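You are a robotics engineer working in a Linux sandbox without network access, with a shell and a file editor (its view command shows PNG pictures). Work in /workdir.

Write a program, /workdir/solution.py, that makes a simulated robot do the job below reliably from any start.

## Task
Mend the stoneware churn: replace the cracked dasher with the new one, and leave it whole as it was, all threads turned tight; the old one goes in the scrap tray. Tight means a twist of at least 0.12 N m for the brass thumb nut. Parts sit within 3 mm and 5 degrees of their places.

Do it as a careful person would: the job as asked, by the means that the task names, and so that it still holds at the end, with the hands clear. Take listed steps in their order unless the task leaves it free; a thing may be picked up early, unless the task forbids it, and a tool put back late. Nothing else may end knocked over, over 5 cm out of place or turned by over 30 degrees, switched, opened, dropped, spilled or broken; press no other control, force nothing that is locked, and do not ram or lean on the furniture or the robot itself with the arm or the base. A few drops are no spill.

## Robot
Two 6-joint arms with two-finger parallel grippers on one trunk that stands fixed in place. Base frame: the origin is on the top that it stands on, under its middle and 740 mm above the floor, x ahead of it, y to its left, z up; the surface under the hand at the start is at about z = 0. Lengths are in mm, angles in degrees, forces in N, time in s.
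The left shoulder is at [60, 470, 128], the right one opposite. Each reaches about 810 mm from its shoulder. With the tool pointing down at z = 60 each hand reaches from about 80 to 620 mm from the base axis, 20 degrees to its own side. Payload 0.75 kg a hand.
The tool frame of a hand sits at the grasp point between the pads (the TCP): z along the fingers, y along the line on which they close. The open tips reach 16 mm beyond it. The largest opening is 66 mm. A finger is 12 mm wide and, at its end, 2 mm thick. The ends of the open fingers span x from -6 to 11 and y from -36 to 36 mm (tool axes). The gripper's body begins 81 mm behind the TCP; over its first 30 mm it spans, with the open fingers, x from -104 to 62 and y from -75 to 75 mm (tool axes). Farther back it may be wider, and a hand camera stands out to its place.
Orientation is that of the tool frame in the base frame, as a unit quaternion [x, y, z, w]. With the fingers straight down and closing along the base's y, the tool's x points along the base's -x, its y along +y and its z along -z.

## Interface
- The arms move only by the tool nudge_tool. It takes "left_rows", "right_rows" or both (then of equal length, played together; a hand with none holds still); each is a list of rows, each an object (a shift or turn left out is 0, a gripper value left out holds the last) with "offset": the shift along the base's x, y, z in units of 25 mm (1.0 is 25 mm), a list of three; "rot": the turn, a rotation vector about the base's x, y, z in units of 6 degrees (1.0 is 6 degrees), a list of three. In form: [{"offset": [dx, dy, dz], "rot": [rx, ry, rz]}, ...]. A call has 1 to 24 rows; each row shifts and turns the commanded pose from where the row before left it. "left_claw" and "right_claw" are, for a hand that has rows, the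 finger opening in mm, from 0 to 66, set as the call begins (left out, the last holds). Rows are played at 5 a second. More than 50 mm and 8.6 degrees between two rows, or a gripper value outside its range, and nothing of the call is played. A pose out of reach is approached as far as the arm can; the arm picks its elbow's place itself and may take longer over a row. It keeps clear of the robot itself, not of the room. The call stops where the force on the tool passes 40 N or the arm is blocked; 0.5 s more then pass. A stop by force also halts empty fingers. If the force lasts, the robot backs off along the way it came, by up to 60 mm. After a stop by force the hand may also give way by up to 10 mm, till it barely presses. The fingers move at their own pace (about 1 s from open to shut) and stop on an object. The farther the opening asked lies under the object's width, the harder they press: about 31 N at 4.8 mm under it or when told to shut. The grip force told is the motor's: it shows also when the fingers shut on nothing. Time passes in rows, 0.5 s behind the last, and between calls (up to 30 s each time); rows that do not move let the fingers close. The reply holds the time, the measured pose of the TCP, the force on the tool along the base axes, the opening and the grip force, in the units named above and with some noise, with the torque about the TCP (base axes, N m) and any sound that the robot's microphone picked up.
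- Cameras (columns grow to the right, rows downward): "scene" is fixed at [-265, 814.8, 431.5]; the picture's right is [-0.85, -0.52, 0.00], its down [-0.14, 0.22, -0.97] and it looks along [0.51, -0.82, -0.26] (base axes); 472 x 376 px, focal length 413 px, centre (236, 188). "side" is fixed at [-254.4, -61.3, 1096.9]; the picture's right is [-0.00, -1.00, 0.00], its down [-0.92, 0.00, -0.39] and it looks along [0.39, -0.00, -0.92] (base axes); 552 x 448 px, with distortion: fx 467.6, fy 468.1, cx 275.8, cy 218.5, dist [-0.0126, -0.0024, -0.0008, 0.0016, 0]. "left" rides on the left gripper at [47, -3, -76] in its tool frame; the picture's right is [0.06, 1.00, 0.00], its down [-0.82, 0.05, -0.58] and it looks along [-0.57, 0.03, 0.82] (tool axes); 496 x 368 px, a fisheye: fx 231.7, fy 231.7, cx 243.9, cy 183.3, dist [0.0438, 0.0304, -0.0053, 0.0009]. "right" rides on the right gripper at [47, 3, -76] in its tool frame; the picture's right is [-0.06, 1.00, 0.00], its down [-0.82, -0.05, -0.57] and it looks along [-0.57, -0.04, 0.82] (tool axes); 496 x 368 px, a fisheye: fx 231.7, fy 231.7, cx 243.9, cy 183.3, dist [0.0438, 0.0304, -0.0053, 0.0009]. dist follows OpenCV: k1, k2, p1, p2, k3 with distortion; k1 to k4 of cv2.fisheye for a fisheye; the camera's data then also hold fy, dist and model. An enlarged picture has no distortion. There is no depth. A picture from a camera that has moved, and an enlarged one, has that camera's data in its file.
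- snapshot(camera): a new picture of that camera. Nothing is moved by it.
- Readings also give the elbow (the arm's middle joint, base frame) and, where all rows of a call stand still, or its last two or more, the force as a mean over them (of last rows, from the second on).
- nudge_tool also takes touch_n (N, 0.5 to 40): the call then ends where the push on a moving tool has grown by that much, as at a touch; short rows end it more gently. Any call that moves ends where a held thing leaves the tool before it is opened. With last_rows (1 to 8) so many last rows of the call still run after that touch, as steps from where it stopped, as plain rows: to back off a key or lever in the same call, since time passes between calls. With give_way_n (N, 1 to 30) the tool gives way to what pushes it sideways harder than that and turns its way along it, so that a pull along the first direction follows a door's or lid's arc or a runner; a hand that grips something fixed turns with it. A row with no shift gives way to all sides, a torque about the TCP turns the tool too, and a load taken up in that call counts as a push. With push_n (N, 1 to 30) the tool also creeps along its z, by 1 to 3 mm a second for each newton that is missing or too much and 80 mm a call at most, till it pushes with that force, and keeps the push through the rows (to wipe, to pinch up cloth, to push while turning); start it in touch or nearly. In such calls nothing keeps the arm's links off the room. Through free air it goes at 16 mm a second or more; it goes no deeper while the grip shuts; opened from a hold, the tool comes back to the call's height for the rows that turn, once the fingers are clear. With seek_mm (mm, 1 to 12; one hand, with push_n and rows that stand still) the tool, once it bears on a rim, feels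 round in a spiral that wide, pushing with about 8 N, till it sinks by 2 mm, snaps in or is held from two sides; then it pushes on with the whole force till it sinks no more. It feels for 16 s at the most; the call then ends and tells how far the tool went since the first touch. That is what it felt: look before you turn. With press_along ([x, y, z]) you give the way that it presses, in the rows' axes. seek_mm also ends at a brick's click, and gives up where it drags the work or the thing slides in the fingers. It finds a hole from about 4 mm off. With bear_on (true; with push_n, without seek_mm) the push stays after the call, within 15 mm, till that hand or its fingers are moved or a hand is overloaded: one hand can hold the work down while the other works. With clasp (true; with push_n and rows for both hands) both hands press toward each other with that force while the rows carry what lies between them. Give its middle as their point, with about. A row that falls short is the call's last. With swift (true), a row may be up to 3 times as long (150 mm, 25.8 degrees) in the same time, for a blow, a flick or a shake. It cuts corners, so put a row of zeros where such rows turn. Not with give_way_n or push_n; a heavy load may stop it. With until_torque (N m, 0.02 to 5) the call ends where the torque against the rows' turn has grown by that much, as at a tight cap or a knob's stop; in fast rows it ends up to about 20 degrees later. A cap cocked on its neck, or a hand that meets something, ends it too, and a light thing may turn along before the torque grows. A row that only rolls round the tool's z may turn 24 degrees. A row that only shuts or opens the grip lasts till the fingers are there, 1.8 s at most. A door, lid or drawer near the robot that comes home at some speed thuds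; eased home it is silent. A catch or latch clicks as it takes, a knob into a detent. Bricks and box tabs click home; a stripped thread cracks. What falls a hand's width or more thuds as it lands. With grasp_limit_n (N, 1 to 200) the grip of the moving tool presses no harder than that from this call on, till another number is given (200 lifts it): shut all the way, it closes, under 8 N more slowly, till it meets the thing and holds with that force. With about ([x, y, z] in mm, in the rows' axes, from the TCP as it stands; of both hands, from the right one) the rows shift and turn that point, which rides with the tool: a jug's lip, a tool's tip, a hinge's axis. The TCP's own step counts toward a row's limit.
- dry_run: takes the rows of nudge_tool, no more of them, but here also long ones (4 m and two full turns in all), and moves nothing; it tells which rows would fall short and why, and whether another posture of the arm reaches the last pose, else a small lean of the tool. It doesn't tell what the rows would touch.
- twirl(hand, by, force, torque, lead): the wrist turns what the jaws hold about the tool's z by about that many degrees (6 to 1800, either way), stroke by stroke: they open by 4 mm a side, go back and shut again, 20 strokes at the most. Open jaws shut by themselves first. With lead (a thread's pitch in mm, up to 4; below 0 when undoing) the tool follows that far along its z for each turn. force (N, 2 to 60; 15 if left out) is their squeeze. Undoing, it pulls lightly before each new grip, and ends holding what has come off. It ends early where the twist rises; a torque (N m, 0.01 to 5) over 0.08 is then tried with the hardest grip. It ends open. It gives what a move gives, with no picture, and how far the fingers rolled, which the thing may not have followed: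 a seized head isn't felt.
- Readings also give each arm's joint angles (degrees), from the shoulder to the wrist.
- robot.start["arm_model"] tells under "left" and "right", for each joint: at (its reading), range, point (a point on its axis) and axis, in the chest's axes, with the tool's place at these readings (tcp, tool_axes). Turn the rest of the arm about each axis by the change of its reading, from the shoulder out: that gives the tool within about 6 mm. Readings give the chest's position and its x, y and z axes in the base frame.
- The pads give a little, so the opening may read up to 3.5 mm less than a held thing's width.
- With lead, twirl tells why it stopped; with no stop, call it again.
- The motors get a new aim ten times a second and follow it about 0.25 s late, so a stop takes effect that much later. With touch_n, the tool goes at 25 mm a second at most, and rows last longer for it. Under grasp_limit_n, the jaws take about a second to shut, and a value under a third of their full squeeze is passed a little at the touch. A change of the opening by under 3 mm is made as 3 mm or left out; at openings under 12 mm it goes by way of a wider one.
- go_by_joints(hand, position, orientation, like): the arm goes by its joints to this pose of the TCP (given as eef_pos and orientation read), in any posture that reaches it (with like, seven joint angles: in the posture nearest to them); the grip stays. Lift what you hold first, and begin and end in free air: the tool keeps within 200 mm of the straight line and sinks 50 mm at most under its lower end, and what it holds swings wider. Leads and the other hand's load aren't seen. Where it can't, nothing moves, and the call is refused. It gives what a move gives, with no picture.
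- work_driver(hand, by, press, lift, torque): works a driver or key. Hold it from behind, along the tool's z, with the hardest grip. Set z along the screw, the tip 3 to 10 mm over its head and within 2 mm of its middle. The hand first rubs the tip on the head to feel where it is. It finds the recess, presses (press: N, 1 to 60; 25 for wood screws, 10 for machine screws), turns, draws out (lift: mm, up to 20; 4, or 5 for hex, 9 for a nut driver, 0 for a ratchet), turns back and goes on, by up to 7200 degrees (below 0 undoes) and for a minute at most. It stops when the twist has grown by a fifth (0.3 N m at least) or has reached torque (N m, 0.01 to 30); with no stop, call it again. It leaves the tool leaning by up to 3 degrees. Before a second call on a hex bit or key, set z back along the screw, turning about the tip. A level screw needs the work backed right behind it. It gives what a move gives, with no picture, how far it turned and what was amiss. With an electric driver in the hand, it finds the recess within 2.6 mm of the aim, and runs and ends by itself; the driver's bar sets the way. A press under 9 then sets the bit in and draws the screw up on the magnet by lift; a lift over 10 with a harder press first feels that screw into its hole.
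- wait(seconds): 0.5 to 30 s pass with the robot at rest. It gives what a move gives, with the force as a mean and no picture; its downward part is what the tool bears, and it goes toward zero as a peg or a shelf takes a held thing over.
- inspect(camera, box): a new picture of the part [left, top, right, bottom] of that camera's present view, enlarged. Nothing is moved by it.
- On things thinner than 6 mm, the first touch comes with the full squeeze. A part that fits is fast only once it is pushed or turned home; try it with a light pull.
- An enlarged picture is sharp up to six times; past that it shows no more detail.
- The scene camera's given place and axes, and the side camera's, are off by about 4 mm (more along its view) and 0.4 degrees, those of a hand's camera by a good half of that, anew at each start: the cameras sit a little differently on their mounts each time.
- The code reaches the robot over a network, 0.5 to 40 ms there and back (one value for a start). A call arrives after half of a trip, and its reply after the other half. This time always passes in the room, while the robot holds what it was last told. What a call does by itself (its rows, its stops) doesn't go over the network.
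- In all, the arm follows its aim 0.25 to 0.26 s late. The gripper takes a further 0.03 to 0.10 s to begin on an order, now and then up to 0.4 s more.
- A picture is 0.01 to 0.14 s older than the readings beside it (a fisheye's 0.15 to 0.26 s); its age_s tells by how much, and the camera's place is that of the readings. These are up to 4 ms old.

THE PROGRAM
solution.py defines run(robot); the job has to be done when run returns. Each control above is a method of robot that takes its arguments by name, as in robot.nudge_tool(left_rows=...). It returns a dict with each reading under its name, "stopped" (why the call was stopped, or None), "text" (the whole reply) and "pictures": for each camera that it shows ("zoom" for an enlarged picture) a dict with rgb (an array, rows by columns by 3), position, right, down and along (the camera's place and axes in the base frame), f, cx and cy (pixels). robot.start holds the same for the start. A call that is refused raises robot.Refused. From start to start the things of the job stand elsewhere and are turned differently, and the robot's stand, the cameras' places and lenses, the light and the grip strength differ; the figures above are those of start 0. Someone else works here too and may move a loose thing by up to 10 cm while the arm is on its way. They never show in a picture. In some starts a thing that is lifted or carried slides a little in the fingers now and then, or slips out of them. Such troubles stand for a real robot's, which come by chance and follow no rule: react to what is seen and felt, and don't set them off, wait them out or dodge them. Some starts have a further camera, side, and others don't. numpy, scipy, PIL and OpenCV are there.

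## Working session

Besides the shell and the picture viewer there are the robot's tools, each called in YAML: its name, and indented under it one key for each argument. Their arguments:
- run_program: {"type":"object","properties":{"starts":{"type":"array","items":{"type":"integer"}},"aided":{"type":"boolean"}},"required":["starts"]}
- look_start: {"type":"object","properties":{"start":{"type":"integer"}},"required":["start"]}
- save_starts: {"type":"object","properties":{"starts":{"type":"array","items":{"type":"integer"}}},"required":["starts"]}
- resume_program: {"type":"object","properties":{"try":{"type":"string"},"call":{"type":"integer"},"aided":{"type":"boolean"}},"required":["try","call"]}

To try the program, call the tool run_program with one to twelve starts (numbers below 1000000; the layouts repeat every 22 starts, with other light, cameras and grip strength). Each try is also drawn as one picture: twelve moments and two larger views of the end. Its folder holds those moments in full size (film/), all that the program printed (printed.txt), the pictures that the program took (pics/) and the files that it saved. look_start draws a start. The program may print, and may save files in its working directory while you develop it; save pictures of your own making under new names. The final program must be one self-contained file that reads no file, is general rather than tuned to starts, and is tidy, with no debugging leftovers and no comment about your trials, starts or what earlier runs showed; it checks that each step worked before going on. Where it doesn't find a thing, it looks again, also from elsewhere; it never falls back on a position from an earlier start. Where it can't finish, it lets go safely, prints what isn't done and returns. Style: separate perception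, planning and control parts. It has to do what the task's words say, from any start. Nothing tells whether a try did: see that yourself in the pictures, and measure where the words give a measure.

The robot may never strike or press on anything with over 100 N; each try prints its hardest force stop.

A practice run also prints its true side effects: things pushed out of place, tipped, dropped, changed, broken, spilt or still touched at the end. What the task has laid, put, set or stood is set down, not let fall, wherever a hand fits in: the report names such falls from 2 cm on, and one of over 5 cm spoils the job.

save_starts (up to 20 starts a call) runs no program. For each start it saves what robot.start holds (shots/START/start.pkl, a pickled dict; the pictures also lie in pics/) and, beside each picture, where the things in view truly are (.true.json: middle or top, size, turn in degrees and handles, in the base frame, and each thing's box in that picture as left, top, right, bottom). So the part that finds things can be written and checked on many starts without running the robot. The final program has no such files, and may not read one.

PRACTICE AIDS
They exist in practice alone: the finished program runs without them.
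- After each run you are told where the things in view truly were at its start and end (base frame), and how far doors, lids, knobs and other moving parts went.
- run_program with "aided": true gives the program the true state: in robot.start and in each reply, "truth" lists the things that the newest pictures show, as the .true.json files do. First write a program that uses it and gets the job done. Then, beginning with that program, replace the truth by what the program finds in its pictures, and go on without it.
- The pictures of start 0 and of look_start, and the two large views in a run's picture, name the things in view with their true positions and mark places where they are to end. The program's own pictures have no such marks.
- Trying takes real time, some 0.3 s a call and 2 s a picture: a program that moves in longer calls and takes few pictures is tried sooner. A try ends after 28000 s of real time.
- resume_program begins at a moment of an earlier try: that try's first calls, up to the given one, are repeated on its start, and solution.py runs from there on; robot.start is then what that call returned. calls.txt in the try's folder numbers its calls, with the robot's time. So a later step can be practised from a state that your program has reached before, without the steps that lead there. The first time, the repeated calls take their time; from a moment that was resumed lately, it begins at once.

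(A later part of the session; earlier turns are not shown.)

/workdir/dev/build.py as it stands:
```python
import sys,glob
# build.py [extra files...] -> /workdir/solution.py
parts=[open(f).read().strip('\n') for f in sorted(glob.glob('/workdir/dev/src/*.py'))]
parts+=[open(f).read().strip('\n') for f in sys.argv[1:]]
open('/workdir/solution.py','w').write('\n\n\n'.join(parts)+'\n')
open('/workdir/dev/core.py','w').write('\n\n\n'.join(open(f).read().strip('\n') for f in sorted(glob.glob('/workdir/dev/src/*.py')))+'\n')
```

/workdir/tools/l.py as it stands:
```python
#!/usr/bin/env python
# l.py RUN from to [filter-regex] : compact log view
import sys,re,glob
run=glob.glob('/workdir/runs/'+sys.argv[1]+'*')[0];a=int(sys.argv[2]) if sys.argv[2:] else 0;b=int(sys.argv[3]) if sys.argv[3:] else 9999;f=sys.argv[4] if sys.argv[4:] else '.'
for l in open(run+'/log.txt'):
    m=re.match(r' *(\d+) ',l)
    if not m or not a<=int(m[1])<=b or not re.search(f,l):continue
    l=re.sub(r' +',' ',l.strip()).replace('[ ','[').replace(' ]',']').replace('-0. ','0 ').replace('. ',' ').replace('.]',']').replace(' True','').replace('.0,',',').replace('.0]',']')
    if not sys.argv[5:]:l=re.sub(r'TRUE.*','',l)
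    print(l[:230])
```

```bash
cd /workdir/dev; cp -r src src_v7; cat tape.py | head -70; python /workdir/tools/l.py 027_start34 128 140 | cut -c1-170 | head -30
```

```text
# ---- record / replay ----
import os,pickle,json
def _pack(r):
    r=dict(r)
    if r.get('pictures'): r['pictures']={k:{**p,'rgb':cv2.imencode('.png',np.ascontiguousarray(p['rgb']))[1]} for k,p in r['pictures'].items()}
    return r
def _unpack(r):
    r=dict(r)
    if r.get('pictures'): r['pictures']={k:{**p,'rgb':cv2.imdecode(p['rgb'],1)} for k,p in r['pictures'].items()}
    return r
def read_tape(path):
    out=[]
    with open(path,'rb') as f:
        while True:
            try: out.append(pickle.load(f))
            except EOFError: return out
class TapeEnd(BaseException): pass
class Tape:
    def __init__(s,robot,src=None,upto=None):
        s.robot=robot;s.old=[];s.n=0
        s.Refused=getattr(robot,'Refused',KeyError)
        if robot is not None and os.path.exists('/workdir/dev/resume.txt') and robot.start.get('t',1)>0.5:
            src,upto=open('/workdir/dev/resume.txt').read().split();upto=int(upto)
        if src: s.old=read_tape(f'/workdir/runs/{src}/tape.pkl')[:None if upto is None else upto+1]
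        s.f=open('tape.pkl','wb') if robot is not None else None
        s.start=_unpack(s.old[0][2]) if s.old else robot.start
        s.save('start',{},s.start)
    def save(s,name,kw,r):
        if s.f: pickle.dump((name,kw,_pack(r)),s.f);s.f.flush()
    def __getattr__(s,name):
        def call(**kw):
            s.n+=1
            if s.n<len(s.old):
                assert s.old[s.n][0]==name,(s.n,name,s.old[s.n][0])
                r=_unpack(s.old[s.n][2])
            elif s.robot is None: raise TapeEnd()
            else:
                try:r=getattr(s.robot,name)(**kw)
                except s.Refused as e:
                    s.save(name,kw,{'refused':str(e)});log('REFUSED',name,str(e)[:200]);raise
            s.save(name,kw,r)
            if 'refused' in r:raise s.Refused(r['refused'])
            return r
        return call
_run=run
def run(robot):
    global TAPE
    TAPE=Tape(robot)
    _run(TAPE)
128  r s14.0 <[176.4 -35.5 146.3]|-105 t0.3> [-1 3 5] gap 9.6 [-0.2 -0.8] lag 0.0 push -1
129  r s5.7 <[175.4 -36.3 140.4]|-105 t0.5> [0 2 4] gap 3.7 [0.8 -0] lag 0.0 push -1
130  r s3.2 <[176.9 -36.4 137.5]|-105 t0.4> [0 1 4] gap 0.8 [-0.7 0.1] lag 0.0 push -1
131  r grip <[177.3 -36.6 136.6]|-105 t0.4> F [1 8 4] Tz -0.02 op 44.9
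131 > lift right lid
132  r s4.0 <[177.1 -37.6 136.9]|-105 t0.7> [0 0 -5] gap 66.4 [0.2 1] lag 3.7 push -4
133  r s4.0 <[177.1 -37.4 141.6]|-105 t0.9> [-2 -7 -7] gap 61.7 [0.2 0.8] lag 0.0 push -2
134  r step <[176 -37.6 160.4]|-105 t0.9> F [-1 -4 0] Tz 0.00 op 5.2 stopped in row 1 (right hand): the held thing left the tool; the commanded pose is now the measured o
134 ! lift Trouble('the hand was stopped')
134 ! bring Trouble('the hand was stopped')
134 > recover lid
134 > withdraw right
136  r relax <[176 -37.6 160.5]|-105 t1.1> F [-1 -6 -3] Tz -0.02 op 21.1
137  r s25.0 <[175.8 -38.2 181.2]|-105 t1.5> [-1 -5 -5] gap 49.4 [0.3 1] lag 4.4 push -4
138  r s25.0 <[176.4 -37 208.6]|-105 t1.2> [-2 -6 -5] gap 21.9 [0.1 0.2] lag 0.0 push -4
139  r s13.1 <[176 -37.8 220.9]|-105 t1.2> [-3 -12 -6] gap 9.6 [0.5 1.2] lag 0.0 push -3
139 > locate lid
139 > find_on_churn lid
139 > over_churn right 0
139 < over_churn <[175.7 -38.2 215]|-105 t0.0>
139 > regard right churn <[175.7 -38.2 215]|-105 t0.0> 66
140  r travel <[175.8 -37.3 211.9]|-105 t0.3> F [5 15 4] Tz 0.03 op 65.8
```

```bash
cd /workdir/dev; python build.py dbg.py tape.py; echo "027_start34 134" > resume.txt
```

```text
(no output)
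```

resume_program:
  try: "027_start34"
  call: 134
  aided: true

```text
start 34: the program ran to its end; ended at 653 s after 358 calls; force stops 0; side effects: none; picture: runs/069_start34/film.png
truly, at the start (base frame, mm): stoneware churn middle [179.0, -38.0, 77.0], turned 142.0 degrees; new dasher middle [295.0, 268.0, 56.0], turned 80.0 degrees; wooden churn lid middle [179.0, -38.0, 114.0], turned 142.0 degrees; red churn crank middle [158.0, -22.0, 149.0], turned 142.0 degrees; brass thumb nut middle [179.0, -38.0, 148.0], turned 142.0 degrees; crock scrap top [133.0, 265.0, 4.0], turned 98.0 degrees; scrap tray middle [133.0, 265.0, 18.0], turned 98.0 degrees
truly, at the end (base frame, mm): stoneware churn middle [178.0, -39.0, 77.0], turned 143.0 degrees; new dasher middle [178.0, -39.0, 86.0], turned 145.0 degrees; wooden churn lid middle [178.0, -40.0, 114.0], turned 145.0 degrees; red churn crank middle [157.0, -24.0, 149.0], turned 143.0 degrees; brass thumb nut middle [178.0, -39.0, 148.0], turned -179.0 degrees; cracked dasher middle [132.0, 266.0, 60.0], turned 144.0 degrees; crock scrap top [133.0, 265.0, 4.0], turned 98.0 degrees; scrap tray middle [133.0, 265.0, 18.0], turned 98.0 degrees
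Setback: the hand was stopped.
Setback: the hand can't bring the new dasher to its place.
The churn is mended.
```

```bash
cd /workdir/dev; rm resume.txt; python /workdir/tools/l.py 069 134 170 '# |! |> ' 1 | cut -c1-170 | head -40
```

```text
134  r step <[176 -37.6 160.4]|-105 t0.9> F [-1 -4 0] Tz 0.00 op 5.2 stopped in row 1 (right hand): the held thing left the tool; the commanded pose is now the measured o
134 ! lift Trouble('the hand was stopped')
134 ! bring Trouble('the hand was stopped')
134 > recover lid
134 > withdraw right
136  r relax <[175.9 -37.7 160.5]|-105 t1.0> F [3 8 3] Tz 0.00 op 21.1
137  r s25.0 <[175.8 -38.6 179.7]|-105 t1.7> [-1 -3 -6] gap 50.9 [0.2 1.2] lag 5.9 push -3
138  r s25.0 <[176.2 -37.4 206.7]|-105 t1.4> [-1 -6 -5] gap 23.8 [0 0.5] lag 0.0 push -4
139  r s14.3 <[175.9 -37.4 219.9]|-105 t1.1> [-3 -11 -7] gap 10.6 [0.4 0.7] lag 0.0 push -2
140  r s6.4 <[176.3 -35.7 228.7]|-105 t0.9> [-3 -13 -6] gap 1.8 [0 -0.8] lag 0.0 push -3
140 > locate lid
140 > hunt lid <[174 -39.8 124.2]|143 t0.8>
140 > over_churn right 0 260
140 > over right [175.7 -38.2 260] 0
140 > face right churn <[175.7 -38.2 260]|-105 t0.0> 66
141  r travel <[176.2 -37.6 259.1]|-105 t0.5> F [-3 -13 -7] Tz 0.06 op 65.8
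142 # observe churn m 0.85 s 0.91 <[175.8 -38.3 -0]|143 t0.0> d [-0.1 0 0 0 0 0.1] TRUE(141) [178, -39] z[0, 153] yaw 143.0 tilt 0
142 # find_on_churn lid m 0.86 s 0.98 <[177.2 -39.6 100]|143 t1.1> d [-1.9 0.3 0 0.4 1 0] TRUE(141) [179, -40] z[100, 128] yaw 144.0 tilt 0
143 # measure lid m 0.96 s 0.98 <[176.9 -39.9 100.1]|143 t0.3> d [0.1 0.4 0.1 -0.2 -0.8 -0] off <[-1.8 0.7 100.1]|0 t0.3> TRUE(141) [179, -40] z[100, 128] yaw 144.0 tilt 
143 > bring lid table
143 > take_hold right lid <[177.4 -37.9 136.6]|-105 t0.0>
143 > regard right churn <[177.4 -37.9 191.6]|-105 t0.0> 64
143 > face right churn <[177.4 -37.9 191.6]|-105 t0.0> 64
144  r travel <[178.7 -35.2 188.3]|-105 t0.2> F [3 15 4] Tz 0.02 op 65.8
145 # observe churn m 0.82 s 0.82 <[175.7 -38.1 -0]|144 t0.0> d [0.2 0 0 0 0 0.2] TRUE(144) [178, -39] z[0, 153] yaw 143.0 tilt 0
146 # measure lid m 0.96 s 0.89 <[176.5 -39.4 100.3]|144 t0.1> d [0.4 -0.1 0.2 -0.1 -0.2 0] off <[-1.4 0.6 100.3]|0 t0.1> TRUE(144) [179, -40] z[100, 128] yaw 144.0 tilt 
147  r s25.0 <[176.7 -39.4 162.7]|-105 t0.8> [4 14 3] gap 26.0 [0.3 2] lag 0.0 push -2
148  r s15.6 <[176.1 -38.9 145.6]|-105 t0.6> [0 0 3] gap 8.8 [0.9 1.5] lag 0.0 push -3
149  r s5.3 <[177.4 -39.3 135.6]|-105 t0.3> [0 3 4] gap -1.2 [-0.4 1.9] lag 0.0 push -2
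150  r s0.0 <[177.9 -36.4 134.7]|-105 t1.0> [0 -1 3] gap -2.1 [-0.9 -1] lag 0.0 push -2
151  r grip <[177.8 -36.3 134.6]|-105 t1.1> F [2 9 5] Tz -0.07 op 44.7
151 > lift right lid
152  r s4.0 <[177.1 -37.1 135.3]|-105 t0.9> [-2 -5 -8] gap 66.0 [0.7 0.8] lag 3.3 push -1
153  r s4.0 <[177 -37.2 136.2]|-105 t0.8> [-1 -4 -5] gap 65.1 [0.8 0.9] lag 6.4 push -4
154  r s4.0 <[177.7 -35.8 141.4]|-105 t1.0> [-2 -6 -7] gap 59.9 [0.1 -0.5] lag 0.0 push -2
155  r s22.0 <[178.2 -36.2 156.8]|-105 t0.2> [0 1 -8] gap 64.5 [-0.4 -0.1] lag 6.6 push -1
156  r s22.0 <[178 -35.3 181.1]|-105 t0.5> [-1 0 -7] gap 40.2 [-0.3 -1] lag 0.0 push -2
157  r s22.0 <[178.1 -36.6 201.7]|-105 t0.4> [0 1 -8] gap 19.6 [-0.3 0.3] lag 0.0 push -1
158  r pause <[178.4 -37 202.7]|-105 t0.4> F [0 2 -8] Tz -0.04 op 44.5
159 # measure lid m 0.90 s 0.68 <[177.4 -39.9 168.3]|144 t0.5> d [0.1 -0.8 -0.2 -0.3 -0.4 -0] off <[3.2 0.2 34.4]|111 t0.8> TRUE(158) [179, -40] z[168, 197] yaw 146.0 til
```

```bash
cd /workdir; python - <<'E'
L=[l.split() for l in open('runs/069_start34/wall.txt')]
L=[(int(l[0]),float(l[1]),float(l[2])) for l in L if len(l)>2 and l[0].isdigit()]
print(L[0],L[-1]);print([x for x in L if x[0]==135][:1])
g=sorted(((b[1]-a[1],b[2]-a[2],a[0],b[0]) for a,b in zip(L,L[1:])),reverse=True)[:8];print([tuple(round(v) for v in x) for x in g])
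E
n=$(grep -n "can't bring" runs/069_start34/log.txt | head -1 | cut -d: -f1); sed -n "$((n-14)),$((n+22))p" runs/069_start34/log.txt | sed 's/  */ /g' | grep -v ' s[0-9]' | cut -c1-200; uptime; ps aux --sort=-%cpu | head -4 | cut -c1-150
```

```text
(0, 8867.2, 1.1) (492, 10218.3, 49.8)
[]
[(100, 0, 134, 136), (32, 0, 446, 448), (32, 0, 451, 453), (18, 0, 170, 172), (17, 0, 188, 189), (15, 0, 394, 395), (14, 0, 159, 160), (14, 0, 278, 279)]
 205 . l pause <[292.9 269.3 103.3]|139 t9.0> F [ 0 -1 5] Tz 0.04 op 41.6 
 206 # observe new dasher True m 0.90 s 0.94 <[294.7 267.9 0. ]|80 t0.0> d [ 0.2 -0.1 0. 0. -0. 0. ] TRUE(205) [295.0, 268.0] z[0.0, 111.0] yaw 80.0 tilt 0
 209 . l grip <[294.6 267.1 84.8]|140 t8.9> F [-2 2 0] Tz -0.04 op 19.6 
 209 > lift left new dasher
 215 . l pause <[294.4 268.3 136.9]|140 t8.8> F [ 1 1 -7] Tz 0.00 op 19.6 
 216 # measure new dasher True m 0.95 s 0.71 <[294.6 269.8 51.9]|72 t0.9> d [-0.6 0.5 -0.2 -0.1 0. -8.3] off <[13.7 0.2 83.9]|68 t8.8> TRUE(215) [295.0, 270.0] z[51.0, 164.0] yaw 72.0 tilt 1
 216 > fit_on left new dasher
 216 ! fit_on Trouble("the hand can't bring the new dasher to its place")
 216 ! bring Trouble("the hand can't bring the new dasher to its place")
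 216 > recover new dasher
 216 > withdraw left
 217 . l relax <[292.8 268.1 137.1]|140 t8.5> F [-1 1 -2] Tz -0.07 op 19.6 
 217 > locate new dasher
 218 # measure new dasher True m 0.94 s 0.71 <[292.7 269.9 52.1]|72 t1.0> d [-0. 0. 0. -0. 0. -0.] off <[13.7 0.2 83.9]|68 t8.8> TRUE(217) [293.0, 269.0] z[52.0, 164.0] yaw 72.0 tilt 1
 218 > bring new dasher churn
 218 > set_down left new dasher <[340. 30. 0.]|0 t0.0> None
 219 . l travel <[338.4 33.3 130.9]|127 t7.8> F [-8 14 -5] Tz -0.08 op 19.6 
 220 # measure new dasher True m 0.93 s 0.71 <[337. 35.1 45.9]|60 t1.1> d [ 0.1 0. -0.1 0.1 -0.1 0. ] off <[13.8 0.3 83.9]|68 t8.9> TRUE(219) [339.0, 35.0] z[45.0, 158.0] yaw 60.0 tilt 1
 226 > let_go left new dasher
 227 . l relax <[341.1 29.1 84.7]|128 t8.9> F [ 3 -5 2] Tz 0.01 op 19.6 
 228 . l let_go <[331.8 34.8 140.9]|127 t8.2> F [-1 3 -6] Tz -0.02 op 41.6 
 229 # observe new dasher True m 0.94 s 0.99 <[341. 30. -0.]|60 t0.0> d [-0.4 0.4 -0. -0. -0. 0.1] TRUE(228) [342.0, 30.0] z[0.0, 111.0] yaw 60.0 tilt 0
 230 . l travel <[326.6 445. 330.1]|175 t0.7> F [-1 -1 -7] Tz 0.04 op 65.7 
 230 > take_hold right new dasher <[342. 31.7 86.3]|-119 t10.0>
 22:25:38 up 13:50,  0 users,  load average: 0.03, 0.02, 0.00
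USER       PID %CPU %MEM    VSZ   RSS TTY      STAT START   TIME COMMAND
root      7840  0.3  0.0      0     0 ?        I    16:03   1:14 [kdamond.0]
root         1  0.3  0.3  67392 15016 ?        S<Ll 08:35   2:36 /process_api --firecracker-init --addr 0.0.0.0:2024 --max-ws-buffer-size 32768 --bloc
```

```bash
cd /workdir; for r in runs/02[5-7]* runs/06[3-9]*; do [ -f $r/wall.txt ] && python - $r <<'E'
import sys
L=[l.split() for l in open(sys.argv[1]+'/wall.txt')]
L=[(int(l[0]),float(l[1]),float(l[2])) for l in L if len(l)>2 and l[0].isdigit()]
print(sys.argv[1],L[-1][0],'calls, start %.0f wall %.0f cpu %.0f'%(L[0][1],L[-1][1]-L[0][1],L[-1][2]))
E
done
```

```text
runs/025_start42 499 calls, start 88644 wall 1224 cpu 77
runs/025_start49 441 calls, start 88644 wall 1059 cpu 51
runs/026_start32 480 calls, start 90271 wall 1267 cpu 66
runs/026_start33 505 calls, start 90272 wall 1276 cpu 52
runs/026_start35 497 calls, start 90272 wall 1222 cpu 61
runs/026_start45 454 calls, start 90272 wall 1129 cpu 60
runs/027_start28 491 calls, start 93553 wall 1861 cpu 47
runs/027_start29 484 calls, start 93485 wall 1954 cpu 52
runs/027_start30 465 calls, start 93551 wall 1778 cpu 47
runs/027_start34 167 calls, start 93484 wall 744 cpu 34
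runs/027_start36 162 calls, start 93484 wall 721 cpu 39
runs/027_start47 418 calls, start 93484 wall 1735 cpu 40
runs/063_start47 156 calls, start 4203 wall 727 cpu 35
runs/064_start47 86 calls, start 5061 wall 975 cpu 326
runs/065_start47 19 calls, start 6209 wall 149 cpu 50
runs/066_start47 55 calls, start 6501 wall 329 cpu 41
runs/067_start47 45 calls, start 6934 wall 260 cpu 23
runs/068_start47 77 calls, start 7664 wall 385 cpu 40
runs/069_start34 492 calls, start 8867 wall 1351 cpu 50
```

run_program:
  starts: [22,46,48,53,56,58,59,38,39,40,41,43]
  aided: true

```text
start 22: the program ran to its end; ended at 597 s after 466 calls; force stops 0; side effects: none; picture: runs/070_start22/film.png
truly, at the start (base frame, mm): stoneware churn middle [148.0, 242.0, 77.0], turned -92.0 degrees; new dasher middle [197.0, -1.0, 56.0], turned -63.0 degrees; wooden churn lid middle [148.0, 242.0, 114.0], turned -92.0 degrees; red churn crank middle [147.0, 216.0, 149.0], turned -92.0 degrees; brass thumb nut middle [148.0, 242.0, 148.0], turned -92.0 degrees; crock scrap top [103.0, -232.0, 4.0], turned -74.0 degrees; scrap tray middle [103.0, -232.0, 18.0], turned -74.0 degrees
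truly, at the end (base frame, mm): stoneware churn middle [148.0, 245.0, 77.0], turned -91.0 degrees; new dasher middle [148.0, 245.0, 86.0], turned -90.0 degrees; wooden churn lid middle [147.0, 245.0, 114.0], turned -88.0 degrees; red churn crank middle [148.0, 219.0, 149.0], turned -90.0 degrees; brass thumb nut middle [148.0, 245.0, 148.0], turned -10.0 degrees; cracked dasher middle [101.0, -222.0, 60.0], turned -119.0 degrees; crock scrap top [103.0, -232.0, 4.0], turned -74.0 degrees; scrap tray middle [103.0, -232.0, 18.0], turned -74.0 degrees
The churn is mended.

start 46: the program ran to its end; ended at 592 s after 446 calls; force stops 0; side effects: none; picture: runs/070_start46/film.png
truly, at the start (base frame, mm): stoneware churn middle [184.0, 65.0, 77.0], turned -19.0 degrees; new dasher middle [31.0, -269.0, 56.0], turned -153.0 degrees; wooden churn lid middle [184.0, 65.0, 114.0], turned -19.0 degrees; red churn crank middle [209.0, 56.0, 149.0], turned -19.0 degrees; brass thumb nut middle [184.0, 65.0, 148.0], turned -19.0 degrees; crock scrap top [246.0, -313.0, 4.0], turned -87.0 degrees; leaflet middle [489.0, 125.0, 133.0], turned -78.0 degrees; scrap tray middle [246.0, -313.0, 18.0], turned -87.0 degrees
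truly, at the end (base frame, mm): stoneware churn middle [184.0, 65.0, 77.0], turned -19.0 degrees; new dasher middle [184.0, 66.0, 86.0], turned 161.0 degrees; wooden churn lid middle [185.0, 67.0, 114.0], turned -18.0 degrees; red churn crank middle [209.0, 57.0, 149.0], turned -21.0 degrees; brass thumb nut middle [184.0, 65.0, 148.0], turned 61.0 degrees; cracked dasher middle [250.0, -314.0, 60.0], turned -72.0 degrees; crock scrap top [246.0, -313.0, 4.0], turned -87.0 degrees; scrap tray middle [246.0, -313.0, 18.0], turned -87.0 degrees; leaflet middle [489.0, 125.0, 133.0], turned -78.0 degrees
The churn is mended.

start 48: the program ran to its end; ended at 552 s after 434 calls; force stops 0; side effects: none; picture: runs/070_start48/film.png
truly, at the start (base frame, mm): stoneware churn middle [189.0, -11.0, 77.0], turned -119.0 degrees; new dasher middle [13.0, -255.0, 56.0], turned -14.0 degrees; wooden churn lid middle [189.0, -11.0, 114.0], turned -119.0 degrees; red churn crank middle [176.0, -34.0, 149.0], turned -119.0 degrees; brass thumb nut middle [189.0, -11.0, 148.0], turned -119.0 degrees; crock scrap top [295.0, -293.0, 4.0], turned -59.0 degrees; scrap tray middle [295.0, -293.0, 18.0], turned -59.0 degrees
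truly, at the end (base frame, mm): stoneware churn middle [189.0, -11.0, 77.0], turned -119.0 degrees; new dasher middle [189.0, -11.0, 86.0], turned -119.0 degrees; wooden churn lid middle [189.0, -11.0, 114.0], turned -119.0 degrees; red churn crank middle [202.0, 13.0, 149.0], turned 61.0 degrees; brass thumb nut middle [427.0, -211.0, 6.0], turned -174.0 degrees; cracked dasher middle [298.0, -294.0, 60.0], turned 166.0 degrees; crock scrap top [295.0, -293.0, 4.0], turned -59.0 degrees; scrap tray middle [295.0, -293.0, 18.0], turned -59.0 degrees
Setback: the hand can't turn the crank.
Setback: the hand can't turn the crank.
Setback: the hand can't turn the crank.
Setback: the hand can't turn the crank.
Setback: the hand can't turn the crank.
Setback: the hand can't turn the crank.
Not done: put the crank back as it was; put the nut on and tighten it; look the churn over.

start 53: the program ran to its end; ended at 588 s after 448 calls; force stops 0; side effects: none; picture: runs/070_start53/film.png
truly, at the start (base frame, mm): stoneware churn middle [215.0, 8.0, 77.0], turned -101.0 degrees; new dasher middle [37.0, -141.0, 56.0], turned -98.0 degrees; wooden churn lid middle [215.0, 8.0, 114.0], turned -101.0 degrees; red churn crank middle [210.0, -18.0, 149.0], turned -101.0 degrees; brass thumb nut middle [215.0, 8.0, 148.0], turned -101.0 degrees; crock scrap top [236.0, -295.0, 4.0], turned -88.0 degrees; scrap tray middle [236.0, -295.0, 18.0], turned -88.0 degrees; leaflet middle [508.0, -178.0, 133.0], turned -85.0 degrees
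truly, at the end (base frame, mm): stoneware churn middle [215.0, 11.0, 77.0], turned -101.0 degrees; new dasher middle [215.0, 11.0, 86.0], turned -99.0 degrees; wooden churn lid middle [215.0, 11.0, 114.0], turned -101.0 degrees; red churn crank middle [211.0, -15.0, 149.0], turned -99.0 degrees; brass thumb nut middle [215.0, 11.0, 148.0], turned 5.0 degrees; cracked dasher middle [240.0, -291.0, 60.0], turned -133.0 degrees; crock scrap top [236.0, -295.0, 4.0], turned -88.0 degrees; scrap tray middle [236.0, -295.0, 18.0], turned -88.0 degrees; leaflet middle [508.0, -178.0, 133.0], turned -85.0 degrees
The churn is mended.

start 56: the program ran to its end; ended at 643 s after 513 calls; force stops 0; side effects: none; picture: runs/070_start56/film.png
truly, at the start (base frame, mm): stoneware churn middle [179.0, -38.0, 77.0], turned 142.0 degrees; new dasher middle [295.0, 268.0, 56.0], turned 80.0 degrees; wooden churn lid middle [179.0, -38.0, 114.0], turned 142.0 degrees; red churn crank middle [158.0, -22.0, 149.0], turned 142.0 degrees; brass thumb nut middle [179.0, -38.0, 148.0], turned 142.0 degrees; crock scrap top [133.0, 265.0, 4.0], turned 98.0 degrees; scrap tray middle [133.0, 265.0, 18.0], turned 98.0 degrees
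truly, at the end (base frame, mm): stoneware churn middle [179.0, -38.0, 77.0], turned 142.0 degrees; new dasher middle [179.0, -39.0, 86.0], turned 143.0 degrees; wooden churn lid middle [180.0, -39.0, 114.0], turned 142.0 degrees; red churn crank middle [158.0, -23.0, 149.0], turned 142.0 degrees; brass thumb nut middle [179.0, -38.0, 148.0], turned -176.0 degrees; cracked dasher middle [132.0, 265.0, 60.0], turned 143.0 degrees; crock scrap top [133.0, 265.0, 4.0], turned 98.0 degrees; scrap tray middle [133.0, 265.0, 18.0], turned 98.0 degrees
Setback: the hand can't bring the new dasher to its place.
The churn is mended.

start 58: the program ran to its end; ended at 655 s after 507 calls; force stops 0; side effects: none; picture: runs/070_start58/film.png
truly, at the start (base frame, mm): stoneware churn middle [216.0, 124.0, 77.0], turned -147.0 degrees; new dasher middle [38.0, -234.0, 56.0], turned -42.0 degrees; wooden churn lid middle [216.0, 124.0, 114.0], turned -147.0 degrees; red churn crank middle [194.0, 109.0, 149.0], turned -147.0 degrees; brass thumb nut middle [216.0, 124.0, 148.0], turned -147.0 degrees; crock scrap top [236.0, -184.0, 4.0], turned -120.0 degrees; leaflet middle [506.0, 88.0, 133.0], turned -90.0 degrees; scrap tray middle [236.0, -184.0, 18.0], turned -120.0 degrees
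truly, at the end (base frame, mm): stoneware churn middle [216.0, 129.0, 77.0], turned -145.0 degrees; new dasher middle [216.0, 129.0, 86.0], turned 35.0 degrees; wooden churn lid middle [217.0, 130.0, 114.0], turned -142.0 degrees; red churn crank middle [195.0, 114.0, 149.0], turned -146.0 degrees; brass thumb nut middle [216.0, 129.0, 148.0], turned 58.0 degrees; cracked dasher middle [238.0, -184.0, 60.0], turned -165.0 degrees; crock scrap top [236.0, -184.0, 4.0], turned -120.0 degrees; scrap tray middle [236.0, -184.0, 18.0], turned -120.0 degrees
The churn is mended.

start 59: the program ran to its end; ended at 644 s after 507 calls; force stops 0; side effects: none; picture: runs/070_start59/film.png
truly, at the start (base frame, mm): stoneware churn middle [197.0, -111.0, 77.0], turned 103.0 degrees; new dasher middle [114.0, 80.0, 56.0], turned 82.0 degrees; wooden churn lid middle [197.0, -111.0, 114.0], turned 103.0 degrees; red churn crank middle [191.0, -85.0, 149.0], turned 103.0 degrees; brass thumb nut middle [197.0, -111.0, 148.0], turned 103.0 degrees; crock scrap top [68.0, 248.0, 4.0], turned 83.0 degrees; scrap tray middle [68.0, 248.0, 18.0], turned 83.0 degrees
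truly, at the end (base frame, mm): stoneware churn middle [194.0, -113.0, 77.0], turned 104.0 degrees; new dasher middle [194.0, -113.0, 86.0], turned 107.0 degrees; wooden churn lid middle [195.0, -113.0, 114.0], turned 105.0 degrees; red churn crank middle [187.0, -88.0, 149.0], turned 105.0 degrees; brass thumb nut middle [194.0, -113.0, 148.0], turned 173.0 degrees; cracked dasher middle [57.0, 258.0, 60.0], turned 39.0 degrees; crock scrap top [68.0, 248.0, 4.0], turned 83.0 degrees
The churn is mended.

start 38: the program ran to its end; ended at 413 s after 244 calls; force stops 0; side effects: crock crank on the floor; picture: runs/070_start38/film.png
truly, at the start (base frame, mm): stoneware churn middle [74.0, 211.0, 77.0], turned -73.0 degrees; new dasher middle [149.0, -47.0, 56.0], turned -150.0 degrees; wooden churn lid middle [74.0, 211.0, 114.0], turned -73.0 degrees; red churn crank middle [82.0, 186.0, 149.0], turned -73.0 degrees; brass thumb nut middle [74.0, 211.0, 148.0], turned -73.0 degrees; crock scrap top [225.0, -264.0, 4.0], turned -124.0 degrees; leaflet middle [402.0, 174.0, 133.0], turned -77.0 degrees; scrap tray middle [225.0, -264.0, 18.0], turned -124.0 degrees
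truly, at the end (base frame, mm): stoneware churn middle [74.0, 211.0, 77.0], turned -73.0 degrees; new dasher middle [149.0, -47.0, 56.0], turned -150.0 degrees; wooden churn lid middle [74.0, 211.0, 114.0], turned -73.0 degrees; red churn crank middle [620.0, 913.0, -719.0], turned 78.0 degrees; brass thumb nut middle [214.0, 273.0, 6.0], turned 42.0 degrees; cracked dasher middle [73.0, 212.0, 86.0], turned -73.0 degrees; crock scrap top [225.0, -264.0, 4.0], turned -124.0 degrees; leaflet middle [402.0, 174.0, 133.0], turned -77.0 degrees; scrap tray middle [225.0, -264.0, 18.0], turned -124.0 degrees
Setback: the crank doesn't show where it was.
Setback: the crank isn't to be seen.
Setback: the crank isn't to be seen.
Setback: the crank isn't to be seen.
Setback: the crank isn't to be seen.
Setback: the crank isn't to be seen.
Not done: bring the crank to the table; bring the lid to the table; bring the old dasher to the tray; bring the new dasher to the churn; bring the lid to the churn; put the crank back as it was; put the nut on and tighten it; look the churn over.

start 39: the program ran to its end; ended at 671 s after 474 calls; force stops 0; side effects: none; picture: runs/070_start39/film.png
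truly, at the start (base frame, mm): stoneware churn middle [106.0, -166.0, 77.0], turned 97.0 degrees; new dasher middle [135.0, 20.0, 56.0], turned -43.0 degrees; wooden churn lid middle [106.0, -166.0, 114.0], turned 97.0 degrees; red churn crank middle [102.0, -139.0, 149.0], turned 97.0 degrees; brass thumb nut middle [106.0, -166.0, 148.0], turned 97.0 degrees; crock scrap top [86.0, 235.0, 4.0], turned 89.0 degrees; scrap tray middle [86.0, 235.0, 18.0], turned 89.0 degrees
truly, at the end (base frame, mm): stoneware churn middle [106.0, -166.0, 77.0], turned 98.0 degrees; new dasher middle [106.0, -167.0, 86.0], turned -83.0 degrees; wooden churn lid middle [106.0, -167.0, 114.0], turned 98.0 degrees; red churn crank middle [102.0, -141.0, 149.0], turned 96.0 degrees; brass thumb nut middle [106.0, -166.0, 148.0], turned -165.0 degrees; cracked dasher middle [85.0, 235.0, 60.0], turned 44.0 degrees; crock scrap top [86.0, 234.0, 4.0], turned 89.0 degrees
Setback: the new dasher doesn't show where it was.
The churn is mended.

start 40: the program ran to its end; ended at 665 s after 494 calls; force stops 0; side effects: none; picture: runs/070_start40/film.png
truly, at the start (base frame, mm): stoneware churn middle [178.0, -57.0, 77.0], turned 120.0 degrees; new dasher middle [219.0, 287.0, 56.0], turned -21.0 degrees; wooden churn lid middle [178.0, -57.0, 114.0], turned 120.0 degrees; red churn crank middle [165.0, -34.0, 149.0], turned 120.0 degrees; brass thumb nut middle [178.0, -57.0, 148.0], turned 120.0 degrees; crock scrap top [45.0, 232.0, 4.0], turned 101.0 degrees; scrap tray middle [45.0, 232.0, 18.0], turned 101.0 degrees
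truly, at the end (base frame, mm): stoneware churn middle [180.0, -59.0, 77.0], turned 119.0 degrees; new dasher middle [180.0, -60.0, 86.0], turned -57.0 degrees; wooden churn lid middle [180.0, -59.0, 114.0], turned 50.0 degrees; red churn crank middle [166.0, -37.0, 149.0], turned 120.0 degrees; brass thumb nut middle [180.0, -59.0, 148.0], turned 164.0 degrees; cracked dasher middle [43.0, 241.0, 60.0], turned 116.0 degrees; crock scrap top [45.0, 232.0, 4.0], turned 101.0 degrees
Setback: the lid has moved.
The churn is mended.

start 41: the program ran to its end; ended at 642 s after 500 calls; force stops 0; side effects: none; picture: runs/070_start41/film.png
truly, at the start (base frame, mm): stoneware churn middle [193.0, -173.0, 77.0], turned 55.0 degrees; new dasher middle [300.0, 119.0, 56.0], turned 27.0 degrees; wooden churn lid middle [193.0, -173.0, 114.0], turned 55.0 degrees; red churn crank middle [208.0, -151.0, 149.0], turned 55.0 degrees; brass thumb nut middle [193.0, -173.0, 148.0], turned 55.0 degrees; crock scrap top [96.0, 246.0, 4.0], turned 60.0 degrees
truly, at the end (base frame, mm): stoneware churn middle [191.0, -177.0, 77.0], turned 55.0 degrees; new dasher middle [191.0, -177.0, 86.0], turned 57.0 degrees; wooden churn lid middle [191.0, -176.0, 114.0], turned 51.0 degrees; red churn crank middle [206.0, -155.0, 149.0], turned 55.0 degrees; brass thumb nut middle [191.0, -177.0, 148.0], turned 134.0 degrees; cracked dasher middle [93.0, 246.0, 60.0], turned 14.0 degrees; crock scrap top [96.0, 246.0, 4.0], turned 60.0 degrees; scrap tray middle [96.0, 246.0, 18.0], turned 60.0 degrees
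The churn is mended.

start 43: the program ran to its end; ended at 578 s after 425 calls; force stops 0; side effects: none; picture: runs/070_start43/film.png
truly, at the start (base frame, mm): stoneware churn middle [199.0, 78.0, 77.0], turned -69.0 degrees; new dasher middle [86.0, -183.0, 56.0], turned -74.0 degrees; wooden churn lid middle [199.0, 78.0, 114.0], turned -69.0 degrees; red churn crank middle [208.0, 53.0, 149.0], turned -69.0 degrees; brass thumb nut middle [199.0, 78.0, 148.0], turned -69.0 degrees; crock scrap top [283.0, -289.0, 4.0], turned -77.0 degrees; leaflet middle [453.0, 140.0, 133.0], turned -91.0 degrees; scrap tray middle [283.0, -289.0, 18.0], turned -77.0 degrees
truly, at the end (base frame, mm): stoneware churn middle [199.0, 79.0, 77.0], turned -69.0 degrees; new dasher middle [199.0, 79.0, 86.0], turned -65.0 degrees; wooden churn lid middle [199.0, 80.0, 114.0], turned -69.0 degrees; red churn crank middle [208.0, 55.0, 149.0], turned -68.0 degrees; brass thumb nut middle [199.0, 79.0, 148.0], turned 12.0 degrees; cracked dasher middle [284.0, -290.0, 60.0], turned -121.0 degrees; crock scrap top [283.0, -289.0, 4.0], turned -77.0 degrees; scrap tray middle [283.0, -289.0, 18.0], turned -77.0 degrees; leaflet middle [453.0, 140.0, 133.0], turned -91.0 degrees
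The churn is mended.
```

```bash
cd /workdir; n=$(grep -n "doesn't show where it was" runs/070_start38/log.txt | head -1 | cut -d: -f1); sed -n "$((n-32)),$((n+2))p" runs/070_start38/log.txt | sed 's/  */ /g' | cut -c1-220; echo; n=$(grep -n "can't turn" runs/070_start48/log.txt | head -1 | cut -d: -f1); sed -n "$((n-62)),$((n+1))p" runs/070_start48/log.txt | sed 's/  */ /g' | grep -v ' s[-0-9]' | cut -c1-200
```

```text
 95 > regard left churn <[ 78.4 206.4 204.2]|108 t0.0> 50
 95 > face left churn <[ 78.4 206.4 204.2]|108 t0.0> 50
 96 . l travel <[ 78.6 206.1 203. ]|108 t0.3> F [1 0 4] Tz 0.03 op 50.2 
 97 # observe churn True m 0.91 s 0.78 <[ 77.9 209.3 -0. ]|-73 t0.0> d [-0.1 0.1 0. -0. 0. 0. ] TRUE(96) [74.0, 211.0] z[0.0, 153.0] yaw -73.0 tilt 0
 97 < regard sight
 98 # measure crank True m 0.90 s 1.00 <[ 77.8 209.4 130.3]|-72 t5.9> d [-0.4 0.2 1. 0.1 0.3 0.2] off <[ -0.2 -0.1 130.3]|1 t5.9> TRUE(96) [81.0, 185.0] z[123.0, 174.0] yaw -73.0 tilt 6
 99 . l s25.0 <[ 78.7 206.4 178. ]|108 t0.4> [-1 -1 6] gap 27.7 [-0.2 0.4] lag 0.0 push 0 
 100 . l s16.6 <[ 78.3 207.2 161.9]|108 t0.4> [1 0 5] gap 11.6 [ 0.3 -0.4] lag 0.0 push -1 
 101 . l s7.0 <[ 79.1 205.8 154.4]|107 t0.7> [-1 -1 5] gap 4.1 [-0.5 1. ] lag 0.0 push -0 
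 102 . l s3.6 <[ 78.9 207.1 149. ]|108 t0.7> [ 0 -2 5] gap -1.3 [-0.3 -0.3] lag 0.0 push -1 
 103 . l grip <[ 78.8 207.3 148.8]|108 t0.7> F [0 0 1] Tz 0.01 op 33.6 
 103 > lift left crank
 104 . l s4.0 <[ 78.5 208.5 149.8]|108 t1.1> [-1 0 -9] gap 35.7 [ 0.3 -1.2] lag 3.0 push 0 
 105 . l s4.0 <[ 79.1 207.6 153.3]|108 t1.2> [ 0 2 -8] gap 32.2 [-0.3 -0.3] lag 3.5 push -1 
 106 . l s4.0 <[ 79. 207.6 156.7]|108 t1.2> [ 1 -1 -8] gap 28.8 [-0.2 -0.3] lag 4.1 push -1 
 107 . l s22.0 <[ 78.8 208.2 178.3]|108 t0.9> [ 1 -1 -7] gap 27.2 [-0. -0.9] lag 0.0 push -2 
 108 . l s16.3 <[ 78.3 206.8 194.5]|108 t0.9> [ 0 -1 -7] gap 11.0 [0.5 0.6] lag 0.0 push -2 
 109 . l pause <[ 78.2 207. 195.7]|108 t0.9> F [ 1 -1 -7] Tz -0.01 op 33.6 
 110 # measure crank True m 0.90 s 0.84 <[ 77.9 209.1 177.2]|-72 t6.2> d [ 0.2 0.6 0. -0. 0.1 0. ] off <[ 1.8 0.3 18.5]|180 t5.3> TRUE(109) [81.0, 185.0] z[170.0, 221.0] yaw -73.0 tilt 6
 110 > set_down left crank <[360. 730. 0.]|41 t0.0> None
 112 . l travel <[359.6 729.8 68.5]|-139 t5.4> F [2 1 5] Tz 0.00 op 33.6 
 113 # measure crank True m 0.91 s 0.84 <[359.6 729.6 49.8]|41 t0.5> d [ 0. -0. -0.1 -0.1 0.2 -0.1] off <[ 1.8 0.3 18.6]|180 t5.5> TRUE(112) [372.0, 748.0] z[49.0, 92.0] yaw 41.0 tilt 0
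 114 . l s25.0 <[359.1 729.6 42.8]|-139 t5.4> [2 1 4] gap 24.1 [1. 0.4] lag 0.0 push -2 
 115 . l s14.5 <[360.4 729.9 28. ]|-139 t5.6> [1 3 4] gap 9.3 [-0.4 0.1] lag 0.0 push -2 
 116 . l s5.6 <[359.3 729.8 21.2]|-139 t5.3> [1 1 3] gap 2.5 [0.7 0.2] lag 0.0 push -2 
 117 . l s3.0 <[360.4 730.6 19. ]|-139 t5.8> [ 2 2 12] gap 5.3 [-0.4 -0.6] lag 0.7 push 7 
 118 . l s3.0 <[360.5 730.7 18.9]|-139 t5.9> [-5 -3 10] gap 5.2 [-0.4 -0.7] lag 3.6 push 5 
 118 > let_go left crank
 119 . l relax <[360.5 730.8 18.9]|-139 t5.8> F [0 0 4] Tz 0.03 op 33.6 
 120 . l let_go <[352.7 725.9 74.4]|-139 t4.9> F [ 0 -1 -7] Tz 0.06 op 49.6 
 121 # observe crank False m 0.11 s 1.00 <[360.6 730.6 0. ]|41 t0.0> d [0. 0. 0. 0. 0. 0.] TRUE(120) [620.0, 913.0] z[-740.0, -698.0] yaw 78.0 tilt 0
 121 # find crank False m 0.25 s 0.76 <[360.6 730.6 0. ]|41 t0.0> d [0. 0. 0. 0. 0. 0.] TRUE(120) [620.0, 913.0] z[-740.0, -698.0] yaw 78.0 tilt 0
 121 ! set_down Trouble("the crank doesn't show where it was")
 121 ! bring Trouble("the crank doesn't show where it was")
 121 > recover crank

 394 > let_go right crank
 395 . r relax <[181.7 -9.3 148.9]|-119 t1.4> F [-1 -4 -4] Tz 0.02 op 33.6 
 396 . r let_go <[181.7 -10.5 207.6]|-119 t1.4> F [ 0 0 -5] Tz 0.00 op 49.6 
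 397 # observe churn True m 0.61 s 0.73 <[180.6 -9.3 0. ]|-119 t0.1> d [-0.5 -1.2 0. 0. -0. 0.2] TRUE(396) [189.0, -11.0] z[0.0, 153.0] yaw -119.0 tilt 0
 398 # measure crank True m 0.93 s 1.00 <[181.8 -10.2 129.8]|61 t6.1> d [ 0.5 -1.2 0.8 -1.3 6. 0.7] off <[ 0. 1.7 129.8]|179 t6.2> TRUE(396) [202.0, 13.0] z[123.0, 174.0] yaw 61.0 tilt 6
 398 ! turn_crank_home Trouble("the hand can't turn the crank")
 398 > recover crank
```

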